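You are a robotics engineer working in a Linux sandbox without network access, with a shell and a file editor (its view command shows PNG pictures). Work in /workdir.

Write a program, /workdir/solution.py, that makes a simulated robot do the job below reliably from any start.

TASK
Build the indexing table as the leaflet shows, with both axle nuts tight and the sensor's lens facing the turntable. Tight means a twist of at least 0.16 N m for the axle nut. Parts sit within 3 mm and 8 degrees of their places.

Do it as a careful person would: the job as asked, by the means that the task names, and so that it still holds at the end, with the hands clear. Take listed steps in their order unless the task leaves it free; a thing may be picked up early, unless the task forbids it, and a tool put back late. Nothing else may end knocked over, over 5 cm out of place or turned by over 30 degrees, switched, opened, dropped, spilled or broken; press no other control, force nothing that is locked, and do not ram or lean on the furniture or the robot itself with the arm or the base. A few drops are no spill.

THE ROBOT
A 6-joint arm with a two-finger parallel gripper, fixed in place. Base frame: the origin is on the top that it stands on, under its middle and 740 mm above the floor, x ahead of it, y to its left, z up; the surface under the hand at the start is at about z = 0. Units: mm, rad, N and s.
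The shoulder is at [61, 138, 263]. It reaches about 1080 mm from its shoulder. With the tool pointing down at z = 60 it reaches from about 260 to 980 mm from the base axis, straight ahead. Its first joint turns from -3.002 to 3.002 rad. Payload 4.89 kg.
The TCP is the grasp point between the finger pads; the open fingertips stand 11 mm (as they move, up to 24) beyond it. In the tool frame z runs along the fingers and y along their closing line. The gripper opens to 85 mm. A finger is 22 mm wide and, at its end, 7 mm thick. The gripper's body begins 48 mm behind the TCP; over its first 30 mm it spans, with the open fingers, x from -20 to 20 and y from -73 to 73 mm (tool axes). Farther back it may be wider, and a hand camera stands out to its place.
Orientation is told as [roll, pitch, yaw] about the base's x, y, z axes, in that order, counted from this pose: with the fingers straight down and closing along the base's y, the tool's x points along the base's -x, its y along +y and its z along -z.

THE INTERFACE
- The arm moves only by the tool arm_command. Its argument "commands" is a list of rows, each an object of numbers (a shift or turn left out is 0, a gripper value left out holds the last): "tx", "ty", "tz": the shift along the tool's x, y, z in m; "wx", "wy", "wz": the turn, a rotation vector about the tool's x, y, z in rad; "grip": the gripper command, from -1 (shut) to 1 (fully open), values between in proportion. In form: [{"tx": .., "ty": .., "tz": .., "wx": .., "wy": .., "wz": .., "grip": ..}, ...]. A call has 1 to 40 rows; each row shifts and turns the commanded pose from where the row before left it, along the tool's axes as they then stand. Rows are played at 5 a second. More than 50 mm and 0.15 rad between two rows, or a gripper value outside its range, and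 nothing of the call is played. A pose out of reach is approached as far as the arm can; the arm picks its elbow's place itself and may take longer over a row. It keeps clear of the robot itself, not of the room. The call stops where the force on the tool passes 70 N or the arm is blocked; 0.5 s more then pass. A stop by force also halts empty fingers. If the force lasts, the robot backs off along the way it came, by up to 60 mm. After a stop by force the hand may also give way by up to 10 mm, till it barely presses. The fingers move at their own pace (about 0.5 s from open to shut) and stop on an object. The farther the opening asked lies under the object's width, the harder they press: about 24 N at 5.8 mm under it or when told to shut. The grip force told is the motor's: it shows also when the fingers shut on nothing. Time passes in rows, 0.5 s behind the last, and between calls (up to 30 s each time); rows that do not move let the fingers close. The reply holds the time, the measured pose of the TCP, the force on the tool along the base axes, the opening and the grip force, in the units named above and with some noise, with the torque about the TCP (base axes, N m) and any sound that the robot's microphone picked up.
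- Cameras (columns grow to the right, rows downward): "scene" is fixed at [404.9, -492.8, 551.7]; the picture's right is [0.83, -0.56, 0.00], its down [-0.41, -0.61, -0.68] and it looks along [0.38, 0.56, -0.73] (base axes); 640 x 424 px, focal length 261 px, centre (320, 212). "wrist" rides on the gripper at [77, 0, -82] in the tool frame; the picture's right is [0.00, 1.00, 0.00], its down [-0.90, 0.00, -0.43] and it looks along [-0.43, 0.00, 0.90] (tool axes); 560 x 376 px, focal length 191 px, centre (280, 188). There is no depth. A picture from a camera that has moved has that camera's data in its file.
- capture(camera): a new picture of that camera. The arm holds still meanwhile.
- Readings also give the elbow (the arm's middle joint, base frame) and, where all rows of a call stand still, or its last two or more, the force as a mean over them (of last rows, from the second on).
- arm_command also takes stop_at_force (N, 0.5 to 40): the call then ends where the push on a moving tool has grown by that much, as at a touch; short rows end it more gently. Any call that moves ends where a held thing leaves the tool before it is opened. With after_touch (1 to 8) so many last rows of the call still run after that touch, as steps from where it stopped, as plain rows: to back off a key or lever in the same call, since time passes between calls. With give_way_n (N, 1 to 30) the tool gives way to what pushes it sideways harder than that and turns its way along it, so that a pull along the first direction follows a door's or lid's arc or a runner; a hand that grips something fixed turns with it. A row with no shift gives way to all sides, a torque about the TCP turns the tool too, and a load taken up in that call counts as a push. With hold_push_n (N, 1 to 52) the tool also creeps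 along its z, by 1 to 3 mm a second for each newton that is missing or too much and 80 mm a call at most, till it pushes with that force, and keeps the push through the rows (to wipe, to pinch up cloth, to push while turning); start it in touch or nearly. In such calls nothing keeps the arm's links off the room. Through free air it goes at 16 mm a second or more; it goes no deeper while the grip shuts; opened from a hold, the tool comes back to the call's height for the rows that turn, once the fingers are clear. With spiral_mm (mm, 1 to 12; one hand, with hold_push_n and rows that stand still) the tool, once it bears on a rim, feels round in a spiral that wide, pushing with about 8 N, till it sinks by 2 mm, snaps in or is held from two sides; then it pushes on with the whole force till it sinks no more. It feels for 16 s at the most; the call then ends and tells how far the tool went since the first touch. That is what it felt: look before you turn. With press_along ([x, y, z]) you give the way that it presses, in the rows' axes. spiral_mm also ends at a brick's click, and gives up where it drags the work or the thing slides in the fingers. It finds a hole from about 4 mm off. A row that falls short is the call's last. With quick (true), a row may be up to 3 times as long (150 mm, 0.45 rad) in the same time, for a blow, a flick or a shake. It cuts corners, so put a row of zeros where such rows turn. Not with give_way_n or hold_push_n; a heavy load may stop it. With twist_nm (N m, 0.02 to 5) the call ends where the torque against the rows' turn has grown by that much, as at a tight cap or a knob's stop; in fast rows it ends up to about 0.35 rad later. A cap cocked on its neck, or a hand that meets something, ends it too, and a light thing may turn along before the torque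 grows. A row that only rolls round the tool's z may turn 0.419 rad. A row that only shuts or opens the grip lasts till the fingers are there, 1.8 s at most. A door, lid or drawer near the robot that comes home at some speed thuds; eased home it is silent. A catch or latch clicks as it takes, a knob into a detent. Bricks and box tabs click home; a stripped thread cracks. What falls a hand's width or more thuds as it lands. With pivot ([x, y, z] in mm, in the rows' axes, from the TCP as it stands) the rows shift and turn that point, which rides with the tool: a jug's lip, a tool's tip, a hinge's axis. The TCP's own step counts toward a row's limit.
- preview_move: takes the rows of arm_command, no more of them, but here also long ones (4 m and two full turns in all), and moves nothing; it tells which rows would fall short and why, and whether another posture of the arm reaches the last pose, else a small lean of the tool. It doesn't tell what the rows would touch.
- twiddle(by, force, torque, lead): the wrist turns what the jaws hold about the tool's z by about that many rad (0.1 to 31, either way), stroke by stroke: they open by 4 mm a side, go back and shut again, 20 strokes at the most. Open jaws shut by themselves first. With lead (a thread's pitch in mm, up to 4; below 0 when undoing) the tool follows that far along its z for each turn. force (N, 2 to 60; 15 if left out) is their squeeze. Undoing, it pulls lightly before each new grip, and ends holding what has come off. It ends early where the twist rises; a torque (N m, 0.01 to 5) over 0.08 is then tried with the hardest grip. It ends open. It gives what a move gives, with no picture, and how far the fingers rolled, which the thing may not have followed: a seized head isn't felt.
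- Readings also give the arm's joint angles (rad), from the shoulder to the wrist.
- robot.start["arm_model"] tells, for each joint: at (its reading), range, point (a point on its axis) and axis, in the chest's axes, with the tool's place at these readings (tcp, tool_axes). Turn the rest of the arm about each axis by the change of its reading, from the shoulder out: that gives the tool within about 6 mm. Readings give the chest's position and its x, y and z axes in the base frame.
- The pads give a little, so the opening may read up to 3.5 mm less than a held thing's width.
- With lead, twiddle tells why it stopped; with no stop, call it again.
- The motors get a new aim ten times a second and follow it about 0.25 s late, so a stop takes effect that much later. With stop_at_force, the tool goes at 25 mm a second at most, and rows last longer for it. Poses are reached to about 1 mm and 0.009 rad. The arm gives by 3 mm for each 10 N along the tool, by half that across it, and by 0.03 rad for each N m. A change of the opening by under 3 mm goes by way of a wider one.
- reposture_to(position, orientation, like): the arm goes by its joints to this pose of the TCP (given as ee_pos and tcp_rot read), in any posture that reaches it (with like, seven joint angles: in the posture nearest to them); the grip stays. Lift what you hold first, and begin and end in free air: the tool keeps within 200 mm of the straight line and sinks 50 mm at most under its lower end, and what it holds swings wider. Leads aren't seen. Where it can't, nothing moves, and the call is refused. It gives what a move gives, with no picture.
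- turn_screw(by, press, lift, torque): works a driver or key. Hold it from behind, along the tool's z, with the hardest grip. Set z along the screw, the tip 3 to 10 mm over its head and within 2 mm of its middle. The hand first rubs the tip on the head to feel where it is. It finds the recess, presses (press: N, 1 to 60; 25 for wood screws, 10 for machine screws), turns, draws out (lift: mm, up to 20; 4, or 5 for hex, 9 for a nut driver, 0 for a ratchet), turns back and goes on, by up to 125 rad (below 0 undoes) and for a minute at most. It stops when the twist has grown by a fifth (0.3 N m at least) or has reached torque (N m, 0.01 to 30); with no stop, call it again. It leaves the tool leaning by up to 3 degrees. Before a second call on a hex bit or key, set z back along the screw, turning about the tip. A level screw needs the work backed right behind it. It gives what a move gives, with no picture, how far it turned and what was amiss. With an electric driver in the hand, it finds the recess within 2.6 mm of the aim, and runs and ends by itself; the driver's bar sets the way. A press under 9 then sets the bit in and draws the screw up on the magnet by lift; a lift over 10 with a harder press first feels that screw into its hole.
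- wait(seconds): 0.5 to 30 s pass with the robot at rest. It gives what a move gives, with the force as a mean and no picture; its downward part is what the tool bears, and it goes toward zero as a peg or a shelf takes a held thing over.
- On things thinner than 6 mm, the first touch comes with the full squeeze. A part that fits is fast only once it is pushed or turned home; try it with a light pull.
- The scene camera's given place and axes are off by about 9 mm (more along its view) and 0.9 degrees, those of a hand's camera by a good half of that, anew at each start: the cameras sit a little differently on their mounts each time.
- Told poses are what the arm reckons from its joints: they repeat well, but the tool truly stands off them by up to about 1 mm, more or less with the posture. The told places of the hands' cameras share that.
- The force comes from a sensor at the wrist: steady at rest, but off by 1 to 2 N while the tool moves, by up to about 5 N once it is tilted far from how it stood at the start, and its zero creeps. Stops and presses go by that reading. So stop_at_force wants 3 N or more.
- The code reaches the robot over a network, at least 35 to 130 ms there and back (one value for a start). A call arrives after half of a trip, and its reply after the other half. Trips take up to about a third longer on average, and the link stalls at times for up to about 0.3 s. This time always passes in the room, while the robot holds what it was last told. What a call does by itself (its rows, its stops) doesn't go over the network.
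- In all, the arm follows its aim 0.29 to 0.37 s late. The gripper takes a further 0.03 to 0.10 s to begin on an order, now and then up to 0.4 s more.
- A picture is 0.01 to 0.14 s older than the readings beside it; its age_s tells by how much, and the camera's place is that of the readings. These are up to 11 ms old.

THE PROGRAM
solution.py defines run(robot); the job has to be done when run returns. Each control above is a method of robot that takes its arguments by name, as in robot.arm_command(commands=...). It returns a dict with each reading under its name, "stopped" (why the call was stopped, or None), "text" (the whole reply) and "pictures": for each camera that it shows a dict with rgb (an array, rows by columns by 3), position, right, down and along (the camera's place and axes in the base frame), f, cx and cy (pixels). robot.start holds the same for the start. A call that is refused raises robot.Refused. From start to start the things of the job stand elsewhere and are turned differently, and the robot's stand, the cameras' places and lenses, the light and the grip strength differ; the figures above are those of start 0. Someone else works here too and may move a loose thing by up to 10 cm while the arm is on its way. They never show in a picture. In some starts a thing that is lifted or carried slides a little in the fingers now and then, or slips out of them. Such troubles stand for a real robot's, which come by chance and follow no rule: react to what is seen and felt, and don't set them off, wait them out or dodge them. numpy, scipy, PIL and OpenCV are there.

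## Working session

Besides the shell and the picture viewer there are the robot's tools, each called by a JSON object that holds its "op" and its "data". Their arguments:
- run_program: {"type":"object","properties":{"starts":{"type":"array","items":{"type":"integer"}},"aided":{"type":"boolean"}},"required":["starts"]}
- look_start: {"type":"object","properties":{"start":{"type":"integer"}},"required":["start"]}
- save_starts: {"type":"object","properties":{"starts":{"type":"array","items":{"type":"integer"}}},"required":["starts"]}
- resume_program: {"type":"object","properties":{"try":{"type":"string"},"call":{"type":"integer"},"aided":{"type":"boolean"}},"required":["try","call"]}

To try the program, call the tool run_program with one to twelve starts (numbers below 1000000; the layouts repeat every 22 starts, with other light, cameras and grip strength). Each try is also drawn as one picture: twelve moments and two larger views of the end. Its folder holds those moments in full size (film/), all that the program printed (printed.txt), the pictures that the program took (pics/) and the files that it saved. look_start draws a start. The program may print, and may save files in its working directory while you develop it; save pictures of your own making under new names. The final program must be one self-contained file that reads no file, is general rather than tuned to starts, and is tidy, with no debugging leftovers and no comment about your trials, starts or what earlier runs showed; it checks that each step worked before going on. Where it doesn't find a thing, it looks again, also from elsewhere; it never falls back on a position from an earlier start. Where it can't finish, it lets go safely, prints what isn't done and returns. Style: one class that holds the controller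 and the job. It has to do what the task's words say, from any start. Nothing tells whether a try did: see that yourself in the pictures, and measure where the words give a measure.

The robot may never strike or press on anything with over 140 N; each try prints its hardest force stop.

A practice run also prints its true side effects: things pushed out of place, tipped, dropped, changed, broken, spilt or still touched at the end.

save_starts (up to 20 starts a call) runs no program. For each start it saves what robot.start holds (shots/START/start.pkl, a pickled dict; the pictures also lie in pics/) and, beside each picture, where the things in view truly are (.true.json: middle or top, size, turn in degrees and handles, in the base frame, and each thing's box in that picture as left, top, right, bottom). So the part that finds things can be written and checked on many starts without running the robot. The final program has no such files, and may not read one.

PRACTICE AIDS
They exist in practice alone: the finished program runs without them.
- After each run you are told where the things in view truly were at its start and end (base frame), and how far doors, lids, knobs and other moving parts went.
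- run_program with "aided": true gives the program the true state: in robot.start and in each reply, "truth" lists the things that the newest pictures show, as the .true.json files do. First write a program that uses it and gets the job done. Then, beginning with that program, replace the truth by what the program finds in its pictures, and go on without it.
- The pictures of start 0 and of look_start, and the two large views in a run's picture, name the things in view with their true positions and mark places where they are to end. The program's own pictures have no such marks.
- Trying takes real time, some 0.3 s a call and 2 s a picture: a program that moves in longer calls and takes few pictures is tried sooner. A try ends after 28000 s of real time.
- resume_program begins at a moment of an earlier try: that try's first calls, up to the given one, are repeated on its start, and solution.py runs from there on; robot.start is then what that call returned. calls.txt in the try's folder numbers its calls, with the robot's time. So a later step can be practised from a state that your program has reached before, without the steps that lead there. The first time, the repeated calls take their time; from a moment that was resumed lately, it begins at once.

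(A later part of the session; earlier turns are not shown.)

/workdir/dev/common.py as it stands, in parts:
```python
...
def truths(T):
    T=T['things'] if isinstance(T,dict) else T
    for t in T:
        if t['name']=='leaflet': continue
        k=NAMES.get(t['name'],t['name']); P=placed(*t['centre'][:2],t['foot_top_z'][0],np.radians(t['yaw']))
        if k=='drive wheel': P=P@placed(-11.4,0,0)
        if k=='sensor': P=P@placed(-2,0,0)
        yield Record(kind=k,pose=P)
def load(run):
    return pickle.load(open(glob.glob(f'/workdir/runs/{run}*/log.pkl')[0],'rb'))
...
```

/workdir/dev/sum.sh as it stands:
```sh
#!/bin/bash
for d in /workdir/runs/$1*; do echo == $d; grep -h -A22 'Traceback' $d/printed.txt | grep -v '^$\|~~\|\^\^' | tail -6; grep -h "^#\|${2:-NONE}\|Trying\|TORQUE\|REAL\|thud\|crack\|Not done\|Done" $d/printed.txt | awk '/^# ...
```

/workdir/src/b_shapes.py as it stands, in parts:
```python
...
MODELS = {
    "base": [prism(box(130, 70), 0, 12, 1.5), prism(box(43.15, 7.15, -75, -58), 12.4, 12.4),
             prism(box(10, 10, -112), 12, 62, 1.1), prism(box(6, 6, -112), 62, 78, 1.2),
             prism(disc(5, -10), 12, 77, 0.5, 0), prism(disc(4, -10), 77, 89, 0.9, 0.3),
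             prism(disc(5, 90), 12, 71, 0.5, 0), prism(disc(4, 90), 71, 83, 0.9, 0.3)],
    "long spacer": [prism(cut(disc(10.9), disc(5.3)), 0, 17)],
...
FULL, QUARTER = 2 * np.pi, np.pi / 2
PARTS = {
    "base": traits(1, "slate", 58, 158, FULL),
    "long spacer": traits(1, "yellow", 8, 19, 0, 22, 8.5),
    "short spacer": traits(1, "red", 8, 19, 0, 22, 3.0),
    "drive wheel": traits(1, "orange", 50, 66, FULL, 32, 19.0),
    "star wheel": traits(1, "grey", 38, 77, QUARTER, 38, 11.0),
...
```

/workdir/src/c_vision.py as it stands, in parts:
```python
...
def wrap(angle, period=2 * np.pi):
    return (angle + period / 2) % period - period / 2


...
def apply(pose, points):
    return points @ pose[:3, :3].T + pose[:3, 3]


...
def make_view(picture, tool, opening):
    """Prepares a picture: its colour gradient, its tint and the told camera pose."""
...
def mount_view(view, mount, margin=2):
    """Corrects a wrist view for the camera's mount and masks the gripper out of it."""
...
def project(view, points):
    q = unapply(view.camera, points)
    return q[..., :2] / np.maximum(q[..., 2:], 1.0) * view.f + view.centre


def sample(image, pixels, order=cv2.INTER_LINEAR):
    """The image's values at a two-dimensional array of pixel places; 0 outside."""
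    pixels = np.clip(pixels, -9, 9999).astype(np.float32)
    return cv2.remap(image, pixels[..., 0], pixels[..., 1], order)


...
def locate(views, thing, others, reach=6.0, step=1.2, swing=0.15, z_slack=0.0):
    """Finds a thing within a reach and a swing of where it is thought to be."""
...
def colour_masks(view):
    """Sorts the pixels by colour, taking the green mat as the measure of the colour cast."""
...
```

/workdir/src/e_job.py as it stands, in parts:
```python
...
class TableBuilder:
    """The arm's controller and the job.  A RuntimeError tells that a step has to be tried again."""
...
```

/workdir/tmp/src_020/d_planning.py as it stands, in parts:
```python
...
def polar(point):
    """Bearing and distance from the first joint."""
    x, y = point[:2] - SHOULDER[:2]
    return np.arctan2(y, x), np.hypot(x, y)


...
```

```bash
cd /workdir; dev/sum.sh 023 'EXP slip \|FIT inspect' | grep -v "REAL\|TEXT\|slipped out" | sed 's/ d\[.*\] dy[-0-9.]*//; s/\.[0-9]* / /g; s/FIT inspect//'
```

```text
== /workdir/runs/023_start37
#102 EXP slip hand wheel 6 of 15
#121      hand wheel q0 n251 [228 823 -0 y79 t0.0] TRUE [229 824 0 y170 t0.0] 0
#148 EXP slip turntable 3 of 12
#167      turntable q0 n722 [146 242 -0 y-71 t0.0] TRUE [147 243 0 y108 t0.0] 0
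#181 Trying again: something is in the way of the fingers at the turntable.
#184 Trying again: the turntable is no longer where it was.
#233 EXP slip nut 9 of 13
#252      nut q0 n187 [212 607 30 y89 t21.1] TRUE [212 610 25 y114 t0.0] 20
#282      nut q0 n187 [124 677 -0 y-180 t0.0] TRUE [124 678 0 y126 t0.0] 0
#390 Done: the indexing table is built.
== /workdir/runs/023_start40
#163 EXP slip nut 7 of 13
#182      nut q0 n35 [573 52 47 y-72 t49.8] TRUE [510 81 85 y-55 t0.0] 0
#190      nut q0 n3 [635 55 -1 y-180 t0.0] TRUE [510 81 85 y-55 t0.0] 0
#198      nut q0 n45 [632 138 22 y141 t60.9] TRUE [510 81 85 y-55 t0.0] 0
#215      nut q0 n208 [616 35 13 y102 t90.0] TRUE [510 81 85 y-55 t0.0] 0
#223      nut q0 n111 [639 142 13 y-40 t90.0] TRUE [510 81 85 y-55 t0.0] 0
#231      nut q0 n54 [680 96 -1 y90 t0.0] TRUE [510 81 85 y-55 t0.0] 0
#239      nut q0 n0 [509 85 13 y-151 t90.0] TRUE [510 81 85 y-55 t0.0] 0
#247      nut q0 n35 [573 110 47 y165 t49.3] TRUE [510 81 85 y-55 t0.0] 0
#255      nut q0 n0 [521 84 13 y68 t90.0] TRUE [510 81 85 y-55 t0.0] 0
#263      nut q0 n39 [502 139 13 y3 t90.0] TRUE [510 81 85 y-55 t0.0] 0
#271      nut q0 n0 [529 55 -0 y0 t0.0] TRUE [510 81 85 y-55 t0.0] 0
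#279      nut q0 n0 [501 77 13 y-42 t90.0] TRUE [510 81 85 y-55 t0.0] 0
#287      nut q0 n36 [441 79 47 y-96 t50.3] TRUE [510 81 85 y-55 t0.0] 0
#304      nut q0 n52 [681 96 -0 y-0 t0.0] TRUE [510 81 85 y-55 t0.0] 0
#304 Not done: nut, nest, nest, nest, nest, sensor, because the nut is not to be seen.
== /workdir/runs/023_start41
#30 EXP slip long spacer 4 of 17
#49      long spacer q0 n209 [433 761 -1 y-150 t0.0] TRUE [433 761 0 y-93 t0.0] 180
#174 EXP slip nut 9 of 13
#193      nut q0 n333 [130 631 17 y166 t40.8] TRUE [130 628 0 y-82 t0.0] 140
#237      nut q0 n187 [121 677 -1 y90 t0.0] TRUE [121 677 0 y-25 t0.0] 0
#338 EXP slip nest 11 of 18
#357      nest q0 n237 [138 611 27 y-76 t2.2] TRUE [138 611 12 y141 t0.0] 180
#400      nest q0 n390 [127 707 -1 y0 t0.0] TRUE [127 708 0 y-113 t0.0] 0
#435 Done: the indexing table is built.
== /workdir/runs/023_start42
#85      drive wheel q0 n496 [735 113 -0 y-66 t0.0] TRUE [736 113 0 y-66 t0.0] 0
#91 Trying again: the drive wheel is not between the fingers.
#94 Trying again: the drive wheel is no longer where it was.
#167 EXP slip turntable 11 of 14
#178 Trying again: the assembly is not where it was.
#195      turntable q0 n811 [479 91 74 y95 t90.0] TRUE [462 25 22 y8 t0.0] 29
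#203      turntable q0 n102 [447 28 -0 y-156 t0.0] TRUE [462 25 22 y8 t0.0] 29
#220      turntable q0 n118 [441 28 -0 y-140 t0.0] TRUE [462 25 22 y8 t0.0] 29
#228      turntable q0 n897 [452 -49 74 y-40 t90.0] TRUE [462 25 22 y8 t0.0] 29
#236      turntable q0 n726 [464 21 72 y7 t28.6] TRUE [462 25 22 y8 t0.0] 29
#266      turntable q0 n710 [859 50 -0 y-70 t0.0] TRUE [860 51 0 y20 t0.0] 0
#293      turntable q0 n711 [859 50 -0 y-67 t0.0] TRUE [860 51 0 y23 t0.0] 0
#320 EXP slip nut 6 of 14
#339      nut q0 n188 [626 -65 -0 y-90 t0.0] TRUE [627 -65 0 y105 t0.0] 0
#404 EXP slip nest 8 of 11
#423      nest q0 n398 [518 18 61 y-163 t0.2] TRUE [519 19 62 y61 t0.0] 0
#500 Done: the indexing table is built.
== /workdir/runs/023_start43
#45 Trying again: the short spacer is not between the fingers.
#48 Trying again: the short spacer is no longer where it was.
#109 EXP slip star wheel 5 of 13
#128      star wheel q0 n522 [318 -31 -0 y22 t0.0] TRUE [318 -33 0 y22 t0.0] 0
#202 EXP slip nut 5 of 12
#221      nut q0 n310 [580 171 13 y99 t90.0] TRUE [580 178 -3 y8 t0.0] 90
#229      nut q0 n196 [581 11 13 y91 t90.0] TRUE [637 -122 0 y46 t0.0] 0
#237      nut q0 n24 [604 94 13 y0 t90.0] TRUE [580 178 -3 y8 t0.0] 90
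#267      nut q0 n188 [582 206 -0 y0 t0.0] TRUE [582 206 0 y115 t0.0] 0
#293 EXP slip nut 7 of 14
#312      nut q0 n188 [617 -34 -0 y-180 t0.0] TRUE [617 -36 0 y45 t0.0] 0
#424 Done: the indexing table is built.
== /workdir/runs/023_start44
#30 EXP slip long spacer 6 of 12
#49      long spacer q0 n213 [562 27 10 y-152 t0.9] TRUE [563 28 12 y37 t0.0] 0
#119 EXP slip star wheel 2 of 15
#138      star wheel q0 n519 [252 -106 -0 y-63 t0.0] TRUE [252 -107 0 y27 t0.0] 0
#260 EXP slip nest 7 of 13
#279      nest q0 n398 [484 24 60 y-170 t0.3] TRUE [485 24 62 y-29 t0.0] 0
#344      nest q0 n396 [743 -103 -0 y30 t0.0] TRUE [744 -103 0 y-174 t0.0] 0
#379 Done: the indexing table is built.
== /workdir/runs/023_start45
#90 EXP slip star wheel 3 of 17
#109      star wheel q0 n533 [289 233 -1 y-81 t0.0] TRUE [290 233 0 y99 t0.0] 0
#139 EXP slip hand wheel 8 of 15
#158      hand wheel q0 n247 [173 710 -1 y-97 t0.0] TRUE [174 710 0 y-8 t0.0] 0
#190 EXP slip turntable 8 of 13
#209      turntable q0 n720 [30 399 30 y92 t24.8] TRUE [27 400 -5 y92 t0.0] 25
#240      turntable q0 n715 [-12 767 -1 y-102 t0.0] TRUE [-12 768 0 y167 t0.0] 0
#387 Done: the indexing table is built.
== /workdir/runs/023_start46
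#65 EXP slip drive wheel 11 of 15
#84      drive wheel q0 n460 [133 516 51 y-81 t48.7] TRUE [149 511 -38 y-81 t0.0] 131
#98 Trying again: something is in the way of the fingers at the drive wheel.
#115      drive wheel q0 n443 [133 512 51 y-80 t48.5] TRUE [150 509 -37 y-80 t0.0] 131
#129 Trying again: something is in the way of the fingers at the drive wheel.
#146      drive wheel q0 n447 [133 511 51 y-79 t48.6] TRUE [150 508 -37 y-80 t0.0] 131
#160 Trying again: something is in the way of the fingers at the drive wheel.
#177      drive wheel q0 n447 [135 512 51 y-78 t48.3] TRUE [152 509 -36 y-79 t0.0] 132
#191 Trying again: something is in the way of the fingers at the drive wheel.
#208      drive wheel q0 n538 [139 487 55 y-83 t90.0] TRUE [155 500 -22 y-80 t0.0] 135
#216      drive wheel q0 n536 [112 458 55 y94 t90.0] TRUE [155 500 -22 y-80 t0.0] 135
#224      drive wheel q0 n452 [138 497 50 y-80 t45.3] TRUE [155 500 -22 y-80 t0.0] 135
#238 Trying again: something is in the way of the fingers at the drive wheel.
#255      drive wheel q0 n427 [139 496 50 y-80 t45.3] TRUE [156 499 -22 y-80 t0.0] 135
#269 Trying again: something is in the way of the fingers at the drive wheel.
#286      drive wheel q0 n427 [139 499 50 y-79 t45.3] TRUE [155 502 -22 y-79 t0.0] 135
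#300 Trying again: something is in the way of the fingers at the drive wheel.
#317      drive wheel q0 n427 [140 498 50 y-79 t45.2] TRUE [157 501 -22 y-80 t0.0] 135
#331 Trying again: something is in the way of the fingers at the drive wheel.
#348      drive wheel q0 n427 [149 502 50 y-87 t45.4] TRUE [166 502 -22 y-88 t0.0] 135
#362 Not done: drive wheel, star wheel, hand wheel, turntable, nut, nut, nest, nest, nest, nest, sensor, because something is in the way of the fingers at the drive wheel
```

{"op": "save_starts", "data": {"starts": [50,51,52,53,54,55,56,57,58,59,60,61,62,63,64,65,66,67,68,69]}}

```text
shots/50: start.pkl, pics/000_scene.true.json, pics/000_wrist.true.json
shots/51: start.pkl, pics/000_scene.true.json, pics/000_wrist.true.json
shots/52: start.pkl, pics/000_scene.true.json, pics/000_wrist.true.json
shots/53: start.pkl, pics/000_scene.true.json, pics/000_wrist.true.json
shots/54: start.pkl, pics/000_scene.true.json, pics/000_wrist.true.json
shots/55: start.pkl, pics/000_scene.true.json, pics/000_wrist.true.json
shots/56: start.pkl, pics/000_scene.true.json, pics/000_wrist.true.json
shots/57: start.pkl, pics/000_scene.true.json, pics/000_wrist.true.json
shots/58: start.pkl, pics/000_scene.true.json, pics/000_wrist.true.json
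shots/59: start.pkl, pics/000_scene.true.json, pics/000_wrist.true.json
shots/60: start.pkl, pics/000_scene.true.json, pics/000_wrist.true.json
shots/61: start.pkl, pics/000_scene.true.json, pics/000_wrist.true.json
shots/62: start.pkl, pics/000_scene.true.json, pics/000_wrist.true.json
shots/63: start.pkl, pics/000_scene.true.json, pics/000_wrist.true.json
shots/64: start.pkl, pics/000_scene.true.json, pics/000_wrist.true.json
shots/65: start.pkl, pics/000_scene.true.json, pics/000_wrist.true.json
shots/66: start.pkl, pics/000_scene.true.json, pics/000_wrist.true.json
shots/67: start.pkl, pics/000_scene.true.json, pics/000_wrist.true.json
shots/68: start.pkl, pics/000_scene.true.json, pics/000_wrist.true.json
shots/69: start.pkl, pics/000_scene.true.json, pics/000_wrist.true.json
```

{"op": "save_starts", "data": {"starts": [70,71,72,73,74,75,76,77,78,79,80,81,82,83,84,85,86,87,88,89]}}

```text
shots/70: start.pkl, pics/000_scene.true.json, pics/000_wrist.true.json
shots/71: start.pkl, pics/000_scene.true.json, pics/000_wrist.true.json
shots/72: start.pkl, pics/000_scene.true.json, pics/000_wrist.true.json
shots/73: start.pkl, pics/000_scene.true.json, pics/000_wrist.true.json
shots/74: start.pkl, pics/000_scene.true.json, pics/000_wrist.true.json
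shots/75: start.pkl, pics/000_scene.true.json, pics/000_wrist.true.json
shots/76: start.pkl, pics/000_scene.true.json, pics/000_wrist.true.json
shots/77: start.pkl, pics/000_scene.true.json, pics/000_wrist.true.json
shots/78: start.pkl, pics/000_scene.true.json, pics/000_wrist.true.json
shots/79: start.pkl, pics/000_scene.true.json, pics/000_wrist.true.json
shots/80: start.pkl, pics/000_scene.true.json, pics/000_wrist.true.json
shots/81: start.pkl, pics/000_scene.true.json, pics/000_wrist.true.json
shots/82: start.pkl, pics/000_scene.true.json, pics/000_wrist.true.json
shots/83: start.pkl, pics/000_scene.true.json, pics/000_wrist.true.json
shots/84: start.pkl, pics/000_scene.true.json, pics/000_wrist.true.json
shots/85: start.pkl, pics/000_scene.true.json, pics/000_wrist.true.json
shots/86: start.pkl, pics/000_scene.true.json, pics/000_wrist.true.json
shots/87: start.pkl, pics/000_scene.true.json, pics/000_wrist.true.json
shots/88: start.pkl, pics/000_scene.true.json, pics/000_wrist.true.json
shots/89: start.pkl, pics/000_scene.true.json, pics/000_wrist.true.json
```

```bash
cd /workdir && cp -r src tmp/src_023 && cat > dev/lighteval.py <<'E'
exec(open('/workdir/dev/common.py').read())
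rows={}; B=[]
for s in sorted(int(os.path.basename(d)) for d in glob.glob('/workdir/shots/*')):
    st=pickle.load(open(f'/workdir/shots/{s}/start.pkl','rb')); st.setdefault('stopped',None)
    j=TableBuilder(Record(start=st)); T=[]
    for f in glob.glob(f'/workdir/shots/{s}/pics/*.true.json'): T+=list(truths(json.load(open(f))))
    base=[t for t in T if t.kind=='base']
    B.append((s,round(float(wrap(j.bearing-polar(base[0].pose[:3,3])[0])),2) if base else None))
    for cam in('wrist','scene'):
        v=make_view(st['pictures'][cam],j.tool,j.opening)
        if cam=='wrist': mount_view(v,np.eye(4),22)
        M=colour_masks(v)
        for t in truths(json.load(open(glob.glob(f'/workdir/shots/{s}/pics/*{cam}*.true.json')[0]))):
            if np.linalg.norm(t.pose[:3,3]-v.camera[:3,3])>(600 if PARTS[t.kind].outer<50 else 900): continue
            r=locate([v],t,[],20,2,0)
            if r.quality<.55 or r.seen<20: continue
            a=np.arange(24)*FULL/24; z=MODELS[t.kind][0].high if t.kind!='nest' else 10
            P=apply(r.pose,np.c_[np.cos(a)*PARTS[t.kind].inner,np.sin(a)*PARTS[t.kind].inner,0*a+z]); px=project(v,P)[None]
            if sample(v.clear,px,cv2.INTER_NEAREST).mean()<1: continue
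            rows.setdefault(t.kind,[]).append((round(float(sample(M[PARTS[t.kind].colour].astype(np.float32),px).mean()),2),s,cam[0]))
x=[b for _,b in B if b is not None]; print('bearing',len(x),min(x),max(x),[s for s,b in B if b is None])
for k,x in rows.items(): print(k,len(x),sorted(x)[:5])
E
python dev/lighteval.py
```

```text
bearing 68 -0.27 0.07 []
base 87 [(0.96, 0, 's'), (0.96, 10, 's'), (0.96, 14, 'w'), (0.96, 62, 'w'), (0.96, 66, 'w')]
drive wheel 56 [(0.54, 78, 'w'), (0.75, 0, 'w'), (0.75, 70, 's'), (0.76, 18, 'w'), (0.76, 83, 's')]
nest 114 [(0.78, 50, 'w'), (0.84, 85, 'w'), (0.87, 75, 'w'), (0.88, 2, 'w'), (0.9, 50, 'w')]
nut 63 [(0.98, 24, 'w'), (0.98, 67, 'w'), (1.0, 0, 'w'), (1.0, 2, 'w'), (1.0, 2, 'w')]
star wheel 76 [(0.78, 83, 'w'), (0.83, 59, 'w'), (0.92, 23, 's'), (0.95, 1, 's'), (0.96, 2, 's')]
turntable 55 [(1.0, 0, 's'), (1.0, 1, 's'), (1.0, 2, 's'), (1.0, 2, 'w'), (1.0, 3, 'w')]
hand wheel 22 [(1.0, 2, 'w'), (1.0, 3, 'w'), (1.0, 5, 's'), (1.0, 7, 'w'), (1.0, 9, 'w')]
sensor 38 [(1.0, 2, 'w'), (1.0, 3, 'w'), (1.0, 6, 'w'), (1.0, 7, 'w'), (1.0, 9, 's')]
long spacer 36 [(0.0, 3, 'w'), (0.0, 4, 'w'), (0.0, 13, 'w'), (0.0, 16, 'w'), (0.0, 24, 's')]
short spacer 26 [(0.93, 75, 'w'), (0.94, 56, 'w'), (0.99, 7, 'w'), (0.99, 27, 'w'), (0.99, 77, 'w')]
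```

```bash
cd /workdir && ls && wc -l src/*.py && cat src/a_head.py && cat src/e_job.py
```

```text
dev
pics
runs
shots
solution.py
src
start0
tmp
   14 src/a_head.py
  118 src/b_shapes.py
  460 src/c_vision.py
  135 src/d_planning.py
  106 src/d_stray.py
  609 src/e_job.py
 1442 total
"""Builds the Geneva indexing table of the leaflet.

Every part is modelled as a stack of prisms.  The edges of these models are
fitted to the wrist camera's pictures: to calibrate the camera's mount, to find
the parts, to see how they lie in the fingers and to check that they are home.
Units are mm, rad and N, in the robot's base frame.
"""
from functools import lru_cache
from types import SimpleNamespace as Record

import cv2
import numpy as np
from scipy.spatial.transform import Rotation



# -------------------------------------------------------------------- the job

def leaflet_step(kind, onto, seat, peg):
    """A part, what it goes onto, its seat there and the height of the peg over that seat."""
    return Record(kind=kind, onto=onto, seat=seat, peg=peg)


STEPS = [leaflet_step("long spacer", "base", (-10, 0, 12), 77),
         leaflet_step("short spacer", "base", (90, 0, 12), 71),
         leaflet_step("drive wheel", "base", (90, 0, 22), 61),
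         leaflet_step("star wheel", "base", (-10, 0, 29), 60),
         leaflet_step("hand wheel", "drive wheel", (0, 0, 34), 27),
         leaflet_step("turntable", "star wheel", (0, 0, 27), 33),
         leaflet_step("nut", "base", (-10, 0, 77), 12),
         leaflet_step("nut", "base", (90, 0, 71), 12),
         leaflet_step("nest", "turntable", (50, 0, 6), 7),
         leaflet_step("nest", "turntable", (0, 50, 6), 7),
         leaflet_step("nest", "turntable", (0, -50, 6), 7),
         leaflet_step("nest", "turntable", (-50, 0, 6), 7),
         leaflet_step("sensor", "base", (-112, 0, 62), 16)]
HEADROOM = 61.0     # how far the TCP keeps over things on its way
SURE = 0.5          # the share of a model's edges that a picture has to bear out
TOUCH = 7.0         # the force that ends a guarded move
THREAD_START = 7.0  # how far over its seat a nut rests before it is turned
THREAD_LEAD = 1.25
TIGHT = 0.16        # N m
SEATED = 2.3        # how far over its seat a part may seem to be
STILL = {"tz": 0.0}


class TableBuilder:
    """The arm's controller and the job.  A RuntimeError tells that a step has to be tried again."""

    def __init__(self, robot):
        self.robot = robot
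        self.mount = self.carried = None
        self.loose, self.built, self.blocked_grasps = [], [], []
        self.aim = np.eye(4)
        self.note(robot.start)
        first = make_view(robot.start["pictures"]["wrist"], self.tool, self.opening)
        self.camera_to_tool = np.linalg.inv(first.told) @ self.tool
        self.bearing = self.bench_bearing()

    # ---- moving

    def note(self, reply):
        self.tool = tool_pose(reply["ee_pos"], *reply["tcp_rot"][::-1])
        self.opening = reply["grip_width"]
        if reply["stopped"] or np.linalg.norm(self.tool[:3, 3] - self.aim[:3, 3]) > 3:
            self.aim = self.tool
        if self.carried and self.opening < 8:
            lost, self.carried = self.carried, None
            raise RuntimeError(f"the {lost.kind} has slipped out of the fingers")
        return reply

    def rows(self, path, step=45.0):
        """The rows that lead the aim along a path, which it takes as done."""
        rows = []
        for pose in path:
            shift = unapply(self.aim, pose[:3, 3])
            turn = Rotation.from_matrix(self.aim[:3, :3].T @ pose[:3, :3]).as_rotvec()
            count = 1 + int(max(np.linalg.norm(shift) / step, np.linalg.norm(turn) / 0.148))
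            for index in range(count):
                own = Rotation.from_rotvec(-turn * index / count).apply(shift) / 1000
                rows.append(dict(zip(("tx", "ty", "tz", "wx", "wy", "wz"), (np.r_[own, turn] / count).tolist())))
            self.aim = pose
        return rows

    def play(self, rows, **options):
        """Plays the rows and tells whether they ran to their end."""
        for first in range(0, len(rows), 40):
            reply = self.robot.arm_command(commands=rows[first:first + 40], **options)
            if reply["stopped"]:
                break
        return not self.note(reply)["stopped"]

    def go(self, pose, step=45.0, **options):
        return self.play(self.rows([pose], step) + 2 * [STILL], **options)

    def follow(self, corners):
        """Goes through a list of coordinates, keeping to what the arm reaches."""
        self.aim = self.tool
        corners = [coordinates(self.tool)] + corners
        path = [self.tool] + [pose for leg in zip(corners, corners[1:]) for pose in sweep(*leg)]
        if not self.play(self.rows(path[1:]) + 2 * [STILL]) or np.linalg.norm(self.tool - path[-1]) > 8:
            self.go(self.aim @ placed(0, 0, -40), 4, stop_at_force=TOUCH)
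            raise RuntimeError("the arm did not get to its goal")

    def cruise(self):
        """The TCP's height on the way: over everything, also with what hangs from the hand."""
        top = max((apply(thing.pose, rims_of(thing.kind))[:, 2].max() for thing in self.others()), default=90)
        hang = -(rims_of(self.carried.kind) @ (self.tool @ self.held)[2, :3]).min() if self.carried else 0
        return top + hang + HEADROOM

    def travel(self, goal, height=None):
        """Up, across and down to a pose, or to the nearest one in reach."""
        floor = np.where(np.arange(6) == 2, self.cruise() if height is None else height, -np.inf)
        start, end = coordinates(self.tool), coordinates(goal)
        self.follow([np.maximum(start, floor), np.maximum(end, floor), end])

    def settle(self, pose, point=np.zeros(3)):
        """Brings a point of the tool over where the pose has it, as the joints' friction leaves it off."""
        for _ in range(4):
            miss = (apply(pose, point) - apply(self.tool, point))[:2]
            if np.linalg.norm(miss) < 0.5:
                return
            self.go(placed(*0.8 * miss, 0) @ self.aim)

    def grip(self, opening):
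        rows = [{"grip": float(np.clip(opening / 42.5 - 1, -1, 1))}, STILL]
        if not self.play(rows) and self.opening < opening - 3:  # a stop halts the fingers as they open
            self.play(rows)

    def holds(self, kind):
        return -4.5 < self.opening - PARTS[kind].width < 5

    # ---- looking

    def look(self):
        view = make_view(self.robot.capture(camera="wrist")["pictures"]["wrist"], self.tool, self.opening)
        view.tool = self.tool = view.told @ self.camera_to_tool
        return mount_view(view, np.eye(4), 22) if self.mount is None else mount_view(view, self.mount)

    def look_from(self, pose, height=None):
        self.travel(pose, height)
        return self.look()

    def bench_bearing(self):
        """The direction in which the mat runs out from the robot."""
        pictures = self.robot.start["pictures"]
        views = [make_view(pictures[camera], self.tool, self.opening) for camera in ("scene", "wrist")]
        mount_view(views[1], np.eye(4), 22)
        plan = bench_map(views, SHOULDER, 1000, 10)
        strip = np.array([[(x, y, 0) for x in range(200, 900, 20) for y in range(-150, 151, 30)]])
        bench = plan.shares["mat"] + 0.7 * plan.shares["slate"]
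        return max(np.arange(-2.4, 2.8, 0.05),
                   key=lambda bearing: read_plan(plan, bench, apply(placed(*SHOULDER, bearing), strip)).mean())

    def overview(self, yaw=0.0, height=200):
        """Pictures of the whole bench."""
        poses = [tool_pose(from_polar(self.bearing, distance, 240), self.bearing + yaw, lean)
                 for distance, lean in ((680, 0.3), (860, 0), (500, 0.3), (330, 0.6))]
        self.travel(poses[0], height)
        self.grip(85)
        return [self.look()] + [self.look_from(pose) for pose in poses[1:]]

    def map_of(self, views):
        return bench_map(views, from_polar(self.bearing, 520, 0), 600)

    def survey(self, attempt):
        """Calibrates the wrist camera on the base and finds the parts."""
        views = self.overview(0.5 * np.sin(2 * attempt), 320)
        base = rough_base(self.map_of(views))
        if base is None:
            raise RuntimeError("the base is not to be seen")
        spot, bearing = base.pose[:2, 3], polar(base.pose[:3, 3])[0]
        stances = ((-2.6, 200, 0), (-1.5, 135, 0.3), (0, 135, 0), (0, 200, 0.4), (1.2, 135, 0), (2.2, 150, 0.3))
        close = [self.look_from(tool_pose([*spot, height], bearing + yaw, lean), 0) for yaw, height, lean in stances]
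        mount = rough_mount(close, base)
        if mount is None:
            raise RuntimeError("the base is not clear in the pictures")
        views += close
        mount = calibrate(views, [base], mount, (3, 3, 2, 1.5, 1, 0.8))
        if fit(views, [base], [], np.zeros(6)).quality < 0.65:
            raise RuntimeError("the pictures of the base disagree")
        self.built = [base]
        self.mat = mat_of(self.map_of(views))
        self.loose = detect(views, self.mat.plan, self.missing(), self.built, base.pose[2, 3])
        self.mount = calibrate(views, self.built + self.loose, mount, (1.2, 0.8, 0.8))

    def others(self, *things):
        return [other for other in self.built + self.loose if all(other is not thing for thing in things)]

    def forget(self, *things):
        self.loose = self.others(*things, *self.built)

    def table_z(self):
        return self.built[0].pose[2, 3]

    def missing(self):
        return [kind for kind, part in PARTS.items() if sum(thing.kind == kind for thing in self.others()) < part.count]

    def update_loose(self, views):
        """Forgets the loose parts that the pictures show to be gone, and looks for the missing ones."""
        def still_there(thing):
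            view, = best_views(views, thing.pose, 1)
            found = locate([view], thing, self.others(thing), 3, 1.5, 0)
            in_sight = found.seen > 30 and gap(view.camera, thing.pose) < view.camera[2, 3]
            return found.quality > 0.4 or not in_sight

        self.loose = list(filter(still_there, self.loose))
        if self.missing():
            self.loose += detect(views, self.map_of(views), self.missing(), self.others(), self.table_z())

    def clear_of_leaflet(self, spot):
        """The nearest place in the strip of open mat that runs along the base."""
        base = self.built[0].pose
        along, across, _ = unapply(base, np.r_[spot, 0])
        sides = np.linspace(across, 0, 30)
        lines = apply(base, np.array([[(x, y, 0) for x in range(-180, 181, 20)] for y in sides]))
        room = read_plan(self.mat.plan, self.mat.room, lines).min(axis=1)
        return apply(base, np.array([along, sides[np.minimum(room, 25).argmax()], 0]))

    def inspect(self, kind, spot):
        """Looks from four sides how a part lies near a spot."""
        (bearing, distance), height = polar(self.clear_of_leaflet(spot)), 100 + 1.4 * PARTS[kind].outer
        views = [self.look_from(tool_pose(from_polar(bearing, max(distance + out, 300), height), bearing + yaw, lean))
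                 for yaw, out, lean in ((-1.5, 0, 0), (0, 0, 0.1), (0, 100, 0.5), (1.5, 0, 0))]
        clues = [evidence(view, kind, self.others(), self.mat.border) for view in views]
        return locate_fallen(views, clues, kind, np.r_[spot, self.table_z()], self.built)

    def hunt(self, kind):
        """Looks for a missing part, which may lie in any attitude and on top of other things."""
        lost_at, tried, best = self.tool[:2, 3], [], Record(quality=0.0)
        for yaw in (0.0, -0.9, 0.7):
            views, known = self.overview(yaw), self.others()
            self.see_built(best_views(views, self.built[0].pose), [])
            self.update_loose(views)
            new = [thing for thing in self.others(*known) if thing.kind == kind]
            self.forget(*new)
            spots = [thing.pose[:2, 3] for thing in new]
            spots += fallen_spots(views, lambda view: evidence(view, kind, self.others(), self.mat.border), kind, lost_at)[:3]
            if yaw:  # it may not stand out from what it lies on
                spots += [self.seat_of(step)[:2, 3] for step in STEPS[6:] if self.parts_built(step.onto)]
            for spot in spots:
                if best.quality < SURE and all(np.linalg.norm(spot - other) > 15 for other in tried):
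                    tried.append(spot)
                    found = self.inspect(kind, spot)
                    best = found if found.seen > 100 and found.quality > best.quality else best
            if best.quality > 0.37:
                self.loose.append(Record(kind=kind, pose=best.pose))
                return

    def find(self, step):
        """The loose part to take for a step.  One that is missing or has fallen comes first."""
        if step.kind in self.missing():
            self.hunt(step.kind)
        found = [thing for thing in self.loose if thing.kind == step.kind]
        if not found:
            raise LookupError(f"the {step.kind} is not to be seen")
        return min(found, key=lambda thing: (thing.pose[2, 3] < self.table_z() + 4, gap(thing.pose, self.seat_of(step))))

    def parts_built(self, *kinds):
        return [thing for thing in self.built if thing.kind in kinds]

    def seat_of(self, step):
        return self.parts_built(step.onto)[0].pose @ placed(*step.seat)

    def see_built(self, views, others):
        """Updates where the assembly stands and how its wheels are turned."""
        for grid, enough in (((3, 1), 0.4), ((120, 4, np.arange(-12, 13) * 0.05), 0.6)):
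            start = search(views, self.built, others, *grid)[0]
            found = fit(views, self.built, others, (9, 9, 0.1, 0, 0, 0.01), start)
            if found.quality > enough:
                break
        else:
            raise RuntimeError("the assembly is not where it was")
        for thing in self.built:
            thing.pose = found.motion @ thing.pose
        for wheel in self.parts_built("drive wheel", "star wheel", "hand wheel", "turntable"):
            group = [wheel] + (self.parts_built("nest") if wheel.kind == "turntable" else [])
            around = self.others(*group) + others
            found = fit(views, group, around, (0.5, 0.5, 0, 0, 0, 0.02), spreads=(3, 2, 1.3, 0.9, 0.8))
            if found.quality < 0.7 and wheel.kind in ("drive wheel", "hand wheel"):
                spun = locate(views, wheel, around, 0, 1.2, FULL)
                found = spun if spun.quality > found.quality + 0.1 and spun.seen > 0.7 * found.seen else found
            if found.quality > SURE and found.seen > 25:
                motion = spin(wheel.pose, yaw_of(found.motion))
                for thing in group:
                    thing.pose = motion @ thing.pose

    def see_on_peg(self, step, seat, rests=0.0):
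        """Looks how much too high a part sits on its peg; in doubt, from a second and third side too."""
        over = raised(self.tool, max(135 - self.tool[2, 3], 0))
        slack = (0.3, 0.3, 3, 0, 0, 0.1 if PARTS[step.kind].period else 0)
< truncated lines 308-346 >
...nd].width + 10, things), turns))

    def choose_grasp(self, thing, seat):
        """The grasp that suits best both where the part lies and where it is to go."""
        poses = grasps(thing, self.table_z())
        if not poses:
            raise RuntimeError(f"the {thing.kind} is out of reach")
        near = [other for other in self.others(thing) if gap(other.pose, thing.pose) < 300]
        merits = np.min([self.merits([backed_off(pose, back) for pose in poses], PARTS[thing.kind].width + 16, near)
                         for back in (0, 18)], axis=0)
        for blocked in self.blocked_grasps:
            merits -= [20 * (gap(pose, blocked) < 25) * (pose[:3, 1] @ blocked[:3, 1]) ** 4 for pose in poses]
        if thing.kind == "sensor":  # the fingers keep off the lens where they can
            merits -= [25 * abs(pose[:3, 1] @ thing.pose[:3, 0]) for pose in poses]
        return poses[max(np.argsort(-merits)[:25], key=lambda index: merits[index] + self.best_placing(
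            thing.kind, seat, np.linalg.inv(poses[index]) @ thing.pose, self.built)[0])]

    def way_out(self, thing):
        """The lift and the level shift after which a part can rise past whatever juts out over it."""
        rims = apply(thing.pose, rims_of(thing.kind))

        def merit(move):
            path = np.vstack([np.linspace(move * [0, 0, 1], move, 7), np.linspace(move, [*move[:2], 110], 7)])
            room = np.minimum(clearance(rims + path[:, None], self.others()).min(axis=1), 12)
            return (room.min() + room.mean()) / 2 - 0.02 * np.linalg.norm(move)

        rise = rims + np.arange(4, 90, 2)[:, None, None] * [0, 0, 1]
        if distance_to(rise, ROBOT_STAND).min() > 12 and clearance(rise, self.built[1:]).min() > -2:
            return np.array([0.0, 0.0, 25.0])
        return max((turn_z(heading) @ [length, 0, lift] for length in (0, 25, 50, 80, 120) for lift in (3, 10, 25, 42)
                    for heading in polar(thing.pose[:3, 3])[0] + np.arange(14) * FULL / 14), key=merit)

    def free_spots(self, kind):
        """Bare places on the mat that are near the hand and well in reach, with their merits; best first."""
        spots = np.array([[from_polar(self.bearing + side / distance, distance, 5) for side in range(-270, 271, 30)]
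                          for distance in range(380, 820, 30)])
        crank = Record(kind="drive wheel", pose=self.built[0].pose @ placed(90, 0, 0))
        room = np.minimum(self.room_at(spots, self.others() + [crank]) - PARTS[kind].outer, 35)
        merits = (room - 0.02 * np.linalg.norm(spots - self.tool[:3, 3], axis=2)).ravel()
        return [(merits[index], placed(*spots.reshape(-1, 3)[index, :2], self.table_z()))
                for index in np.argsort(-merits)[:60]]

    # ---- handling

    def pick(self, thing, seat):
        """Takes a part in the fingers, in a way that suits its seat, and lifts it."""
        kind, part = thing.kind, PARTS[thing.kind]
        swing, enough = (FULL, SURE) if upright(thing.pose) else (0, 0.25)
        grasp = self.choose_grasp(thing, seat)
        self.travel(backed_off(grasp, max(125 - grasp[2, 3], 55)))
        self.grip(part.width + 16)
        above = self.look()
        found = locate([above], thing, self.others(thing), swing=swing)
        if found.quality < enough or found.seen < 10:
            self.forget(thing)
            if upright(thing.pose):
                self.update_loose([above])
                self.forget(*(other for other in self.loose if gap(other.pose, thing.pose) < 6))
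            raise RuntimeError(f"the {kind} is no longer where it was")
        thing.pose, grasp = found.pose, found.motion @ grasp
        if abs(yaw_of(found.motion)) > 0.2:
            raise RuntimeError(f"the {kind} has been turned")
        self.follow([coordinates(backed_off(grasp, 45))])
        way_in = [within_reach(coordinates(backed_off(grasp, back))) for back in (36, 27, 18, 9)]
        self.play(self.rows(way_in + [grasp], 4.6) + 2 * [STILL], stop_at_force=TOUCH)
        if np.linalg.norm(grasp[:3, 3] - self.tool[:3, 3]) > 3.5:
            self.blocked_grasps.append(grasp)
            if not upright(thing.pose):
                self.forget(thing)
            self.update_loose([above] + self.overview())
            raise RuntimeError(f"something is in the way of the fingers at the {kind}")
        beside = self.look()
        found = locate([above, beside], thing, self.others(thing), 2, 1, 0, z_slack=part.outer / 70)
        if fit([beside], [thing], self.others(thing), np.zeros(6), found.motion).quality < enough - 0.1:
            raise RuntimeError(f"the {kind} is not between the fingers")
        thing.pose, grasp = found.pose, found.motion @ grasp
        if np.linalg.norm(grasp[:3, 3] - self.tool[:3, 3]) > 1.5:
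            self.go(placed(*grasp[:3, 3] - self.tool[:3, 3]) @ self.aim, 2, stop_at_force=TOUCH)
        self.grip(0)
        self.forget(thing)
        if not self.holds(kind):
            self.grip(part.width + 16)
            raise RuntimeError(f"the fingers missed the {kind}")
        found = locate([self.look()], thing, self.others(), 3, 1, 0)
        self.held = np.linalg.inv(self.tool) @ (found.pose if found.quality > SURE else thing.pose)
        self.carried = thing
        move = self.way_out(thing)
        self.go(raised(self.aim, move[2]), 10)
        if move[:2].any():
            self.follow([coordinates(placed(*move[:2], 0) @ self.aim)])

    def see_carried(self, view):
        """Updates how the carried part lies in the fingers."""
        thing = self.carried
        thing.pose = self.tool @ self.held
        found = locate_held(view, thing)
        if found.quality < 0.35:
            raise RuntimeError(f"the {thing.kind} lies askew in the fingers")
        thing.pose, self.held = found.pose, np.linalg.inv(self.tool) @ found.pose

    def push_home(self, seat):
        """Lowers the carried part onto its seat, feeling round and wiggling it where it sticks."""
        for short, remedy in ((1.5, "spiral"), (2, "wiggle"), (3, "spiral"), (3, "wiggle"), (3, None)):
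            self.go(raised(self.aim, (seat - self.tool @ self.held)[2, 3] - 3), 2, stop_at_force=TOUCH)
            pose = self.tool @ self.held
            if gap(pose, seat) > 4.5:
                raise RuntimeError(f"the {self.carried.kind} has missed its peg")
            if pose[2, 3] < seat[2, 3] + short:
                return
            press = {"hold_push_n": 9, "press_along": (-self.tool[2, :3]).tolist()}
            if remedy == "spiral":
                self.play(5 * [STILL], spiral_mm=3, **press)
            elif remedy == "wiggle":
                swings = [spin(pose, 0.07 * np.sin(phase)) @ self.aim for phase in np.linspace(0, FULL, 16)]
                self.play(self.rows(swings), **press)
            self.aim = self.tool
        raise RuntimeError(f"the {self.carried.kind} does not go home")

    def place(self, step):
        """Puts the carried part on its peg and checks that it sits there."""
        kind = step.kind
        rests = THREAD_START if kind == "nut" else 0.0
        ease, turn = self.best_placing(kind, self.seat_of(step), self.held, self.built)
        if ease < -40 or lean_of(self.tool) > HANDY_LEAN:
            raise RuntimeError(f"the {kind} needs another grip")
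        turn = placed(0, 0, 0, turn)
        self.travel(raised(self.seat_of(step) @ turn @ np.linalg.inv(self.held), step.peg + 20))
        view = self.look()
        self.see_carried(view)
        self.see_built([view], [self.carried])
        seat = self.seat_of(step) @ turn
        goal = seat @ np.linalg.inv(self.held)
        if gap(goal, self.tool) > 25 or not reachable(goal) or self.merits([goal], PARTS[kind].width, self.built)[0] < -15:
            raise RuntimeError(f"the {kind} needs another grip")
        self.go(raised(goal, step.peg + 4), 4, stop_at_force=TOUCH)
        self.settle(goal, self.held[:3, 3])
        self.push_home(raised(seat, rests))
        self.release()
        thing, excess = self.see_on_peg(step, seat, rests)
        if excess > SEATED:
            self.loose.append(thing)
            raise RuntimeError(f"the {kind} sits {excess:.0f} mm too high")
        thing.pose = placed(*self.seat_of(step)[:3, 3] + [0, 0, rests], yaw_of(thing.pose))
        self.built.append(thing)

    def release(self):
        self.carried = None
        self.grip(self.opening + 10)
        self.follow([coordinates(raised(self.tool, 45))])

    def set_down(self):
        """Lays the carried part on a bare place of the mat: upright or, if the hand cannot lean so far, on its side."""
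        thing, options = self.carried, []
        lean = wrap(np.arctan2(self.held[0, 2], -self.held[2, 2]) - 0.39, QUARTER) + 0.39
        for merit, spot in self.free_spots(thing.kind):
            rest = laid_flat(thing.kind, frame(spot[:3, 3], (tool_pose(0, 0, lean) @ self.held)[:3, :3]), spot[2, 3])
            ease, turn = self.best_placing(thing.kind, rest, self.held, self.others(), FULL / 24)
            options.append((merit + ease, spin(rest, turn) @ rest))
        thing.pose = max(options, key=lambda option: option[0])[1]
        self.travel(raised(thing.pose @ np.linalg.inv(self.held), 45))
        self.go(raised(self.aim, -53), 2.5, stop_at_force=TOUCH)
        self.loose.append(thing)
        self.release()

    def move_aside(self, thing):
        self.pick(thing, self.free_spots(thing.kind)[0][1])
        self.set_down()

    def make_room(self, step):
        """Moves the loose parts that this step's part would cover or shut in."""
        seat = self.seat_of(step)
        for thing in [thing for thing in self.loose if thing.kind != step.kind]:
            x, y, _ = unapply(seat, apply(thing.pose, rims_of(thing.kind))).T
            if min(solid.shape(x, y).min() for solid in MODELS[step.kind]) < 20:
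                self.move_aside(thing)

    def square_up(self):
        """Turns the drive wheel back to where the leaflet has it, if a knock has spun it."""
        wheels, base = self.parts_built("drive wheel", "hand wheel"), self.built[0]
        for _ in range(6 if wheels else 0):
            back = np.clip(wrap(yaw_of(base.pose) - yaw_of(wheels[0].pose)), -0.8, 0.8)
            if abs(back) < 0.07:
                return
            kind, hub = wheels[-1].kind, placed(*wheels[-1].pose[:3, 3] + [0, 0, 4])
            grasp = grasp_pose(kind, hub, self.bearing + wrap(yaw_of(base.pose) - self.bearing, np.pi) - back / 2, 0)
            self.travel(raised(grasp, 60))
            self.grip(PARTS[kind].width + 10)
            self.go(grasp, 4, stop_at_force=TOUCH)
            if self.tool[2, 3] > grasp[2, 3] + 3:
                raise RuntimeError(f"something is in the way of the fingers at the {kind}")
            self.grip(0)
            self.go(spin(hub, back) @ self.aim, twist_nm=0.5)
            motion = spin(hub, yaw_of(self.tool) - yaw_of(grasp))
            for wheel in wheels:
                wheel.pose = motion @ wheel.pose
            self.release()
            self.see_built([self.look_from(placed(*turn_z(self.bearing) @ [50, -60, 0]) @ raised(grasp, 100))], [])

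    def tidy_up(self):
        """Leaves the hand empty and the assembly in order, whatever went wrong before."""
        if self.carried:
            self.set_down()
        if self.built:
            self.square_up()

    def fit_part(self, step):
        self.tidy_up()
        thing = self.find(step)
        for _ in range(6):
            if upright(thing.pose):
                break
            self.move_aside(thing)
            if upright(thing.pose):
                self.forget(thing)
                thing = self.find(step)
        else:
            raise RuntimeError(f"the {step.kind} does not stand up")
        self.make_room(step)
        self.pick(thing, self.seat_of(step))
        self.place(step)

    def twist(self):
        """Twists the nut between the fingers as hard as they can, and tells the highest torque."""
        idle = self.robot.wait(seconds=0.5)["moment"][2]
        self.grip(0)
        torques = [0.0, 0.0]
        while len(torques) < 18 and sorted(torques)[-2] < 1.3 * TIGHT:
            torques.append(self.note(self.robot.arm_command(commands=3 * [{"wz": 0.025}]))["moment"][2] - idle)
        self.grip(PARTS["nut"].width + 14)
        return sorted(torques)[-2]

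    def tighten(self, step):
        """Runs the nut that rests on the thread down to its seat and twists it tight."""
        nut, seat = self.built[-1], self.seat_of(step)
        grasp = grasp_pose("nut", placed(*seat[:3, 3]), polar(seat[:3, 3])[0], 0)
        self.travel(raised(grasp, 35), grasp[2, 3] + 35)
        self.go(raised(grasp, THREAD_START + 3), 4, stop_at_force=TOUCH)
        for _ in range(4):
            self.go(raised(self.aim, max(grasp[2, 3] + 4 - self.aim[2, 3], 0)))
            self.settle(grasp)
            reply = self.note(self.robot.twiddle(by=18, force=20, torque=0.2, lead=THREAD_LEAD))
            self.aim = self.tool
            if reply["stopped"]:
                break
        self.follow([coordinates(raised(grasp, 1))])
        self.settle(grasp)
        torque = self.twist()
        self.follow([coordinates(raised(self.tool, 45))])
        self.built.pop()
        try:
            excess = self.see_on_peg(step, seat)[1]
        finally:
            self.built.append(nut)
        print("TORQUE", torque, excess)
        if torque < TIGHT or excess > SEATED:
            raise RuntimeError("the nut is not tight on its seat")
        nut.pose = self.seat_of(step)

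    # ---- the whole job

    def persist(self, action, attempts):
        """Calls action(attempt) till it goes through; the last trouble is passed on."""
        for attempt in range(attempts):
            try:
                return action(attempt)
            except (RuntimeError, self.robot.Refused) as trouble:
                if attempt == attempts - 1:
                    raise
                print(f"Trying again: {trouble}.")

    def withdraw(self):
        self.tidy_up()
        self.travel(tool_pose(from_polar(self.bearing, 560, 240), self.bearing, 0.3))

    def build(self):
        left = list(STEPS)
        try:
            self.persist(self.survey, 3)
            for step in STEPS:
                self.persist(lambda _: self.fit_part(step), 10)
                if step.kind == "nut":
                    self.persist(lambda _: self.tighten(step), 2)
                left.remove(step)
            print("Done: the indexing table is built.")
        except (RuntimeError, LookupError, self.robot.Refused) as trouble:
            print(f"Not done: {', '.join(step.kind for step in left)}, because {trouble}.")
        try:
            self.persist(lambda _: self.withdraw(), 3)
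        except (RuntimeError, self.robot.Refused) as trouble:
            print(f"The hand is not clear, because {trouble}.")


def run(robot):
    TableBuilder(robot).build()
```

```bash
cd /workdir && sed -n 275,335p src/e_job.py
```

```text
        """Looks how much too high a part sits on its peg; in doubt, from a second and third side too."""
        over = raised(self.tool, max(135 - self.tool[2, 3], 0))
        slack = (0.3, 0.3, 3, 0, 0, 0.1 if PARTS[step.kind].period else 0)
        thing, views = Record(kind=step.kind, pose=seat), []
        for aside in ([0, -60, 0], [-50, 0, 10], [50, -10, 10]):
            views.append(self.look_from(placed(*turn_z(self.bearing) @ aside) @ over, 135))
            self.see_built(views, [thing])
            thing.pose = frame(self.seat_of(step)[:3, 3], seat[:3, :3])
            found = max((fit(views, [thing], self.built, slack, placed(0, 0, z)) for z in range(0, step.peg + 2, 2)),
                        key=lambda f: f.quality - 0.002 * f.motion[2, 3])
            excess = found.motion[2, 3] - rests
            if found.quality > SURE and excess < 1.5:
                break
        if found.quality < 0.35:
            raise RuntimeError(f"the {step.kind} is not on its peg")
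        thing.pose = found.pose
        return thing, excess

    # ---- planning

    def room_at(self, points, things):
        """How far the points are from the things, the robot's stand and the leaflet, which leans off the mat."""
        leaflet = 0.89 * read_plan(self.mat.plan, self.mat.room, points) + 0.45 * points[..., 2]
        return np.minimum(clearance(points, things), leaflet)

    def merits(self, poses, opening, things):
        """Rates tool poses: the hand should be clear, upright and not wound up."""
        balls = hand_balls(opening)
        points = np.array([apply(pose, balls[:, :3]) for pose in poses])
        room = (self.room_at(points, things) - balls[:, 3]).min(axis=1)
        leans, rolls = np.transpose([(lean_of(pose), posture(pose).roll) for pose in poses])
        return np.minimum(room, 12) + 4 * np.minimum(room, 3) - 14 * leans - 0.4 * rolls ** 2

    def best_placing(self, kind, seat, held, things, period=None):
        """The merit and the turn about the seat of the best way to put a held part there."""
        turns = np.arange(0, FULL - 0.01, period or PARTS[kind].period or FULL / 24)
        options = [(turn, spin(seat, turn) @ seat @ np.linalg.inv(held)) for turn in turns]
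        options = [(turn, pose) for turn, pose in options if reachable(pose) and reachable(raised(pose, 50))]
        if not options:
            return -np.inf, 0.0
        turns, poses = zip(*options)
        return max(zip(self.merits(poses, PARTS[kind].width + 10, things), turns))

    def choose_grasp(self, thing, seat):
        """The grasp that suits best both where the part lies and where it is to go."""
        poses = grasps(thing, self.table_z())
        if not poses:
            raise RuntimeError(f"the {thing.kind} is out of reach")
        near = [other for other in self.others(thing) if gap(other.pose, thing.pose) < 300]
        merits = np.min([self.merits([backed_off(pose, back) for pose in poses], PARTS[thing.kind].width + 16, near)
                         for back in (0, 18)], axis=0)
        for blocked in self.blocked_grasps:
            merits -= [20 * (gap(pose, blocked) < 25) * (pose[:3, 1] @ blocked[:3, 1]) ** 4 for pose in poses]
        if thing.kind == "sensor":  # the fingers keep off the lens where they can
            merits -= [25 * abs(pose[:3, 1] @ thing.pose[:3, 0]) for pose in poses]
        return poses[max(np.argsort(-merits)[:25], key=lambda index: merits[index] + self.best_placing(
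            thing.kind, seat, np.linalg.inv(poses[index]) @ thing.pose, self.built)[0])]

    def way_out(self, thing):
        """The lift and the level shift after which a part can rise past whatever juts out over it."""
        rims = apply(thing.pose, rims_of(thing.kind))
```

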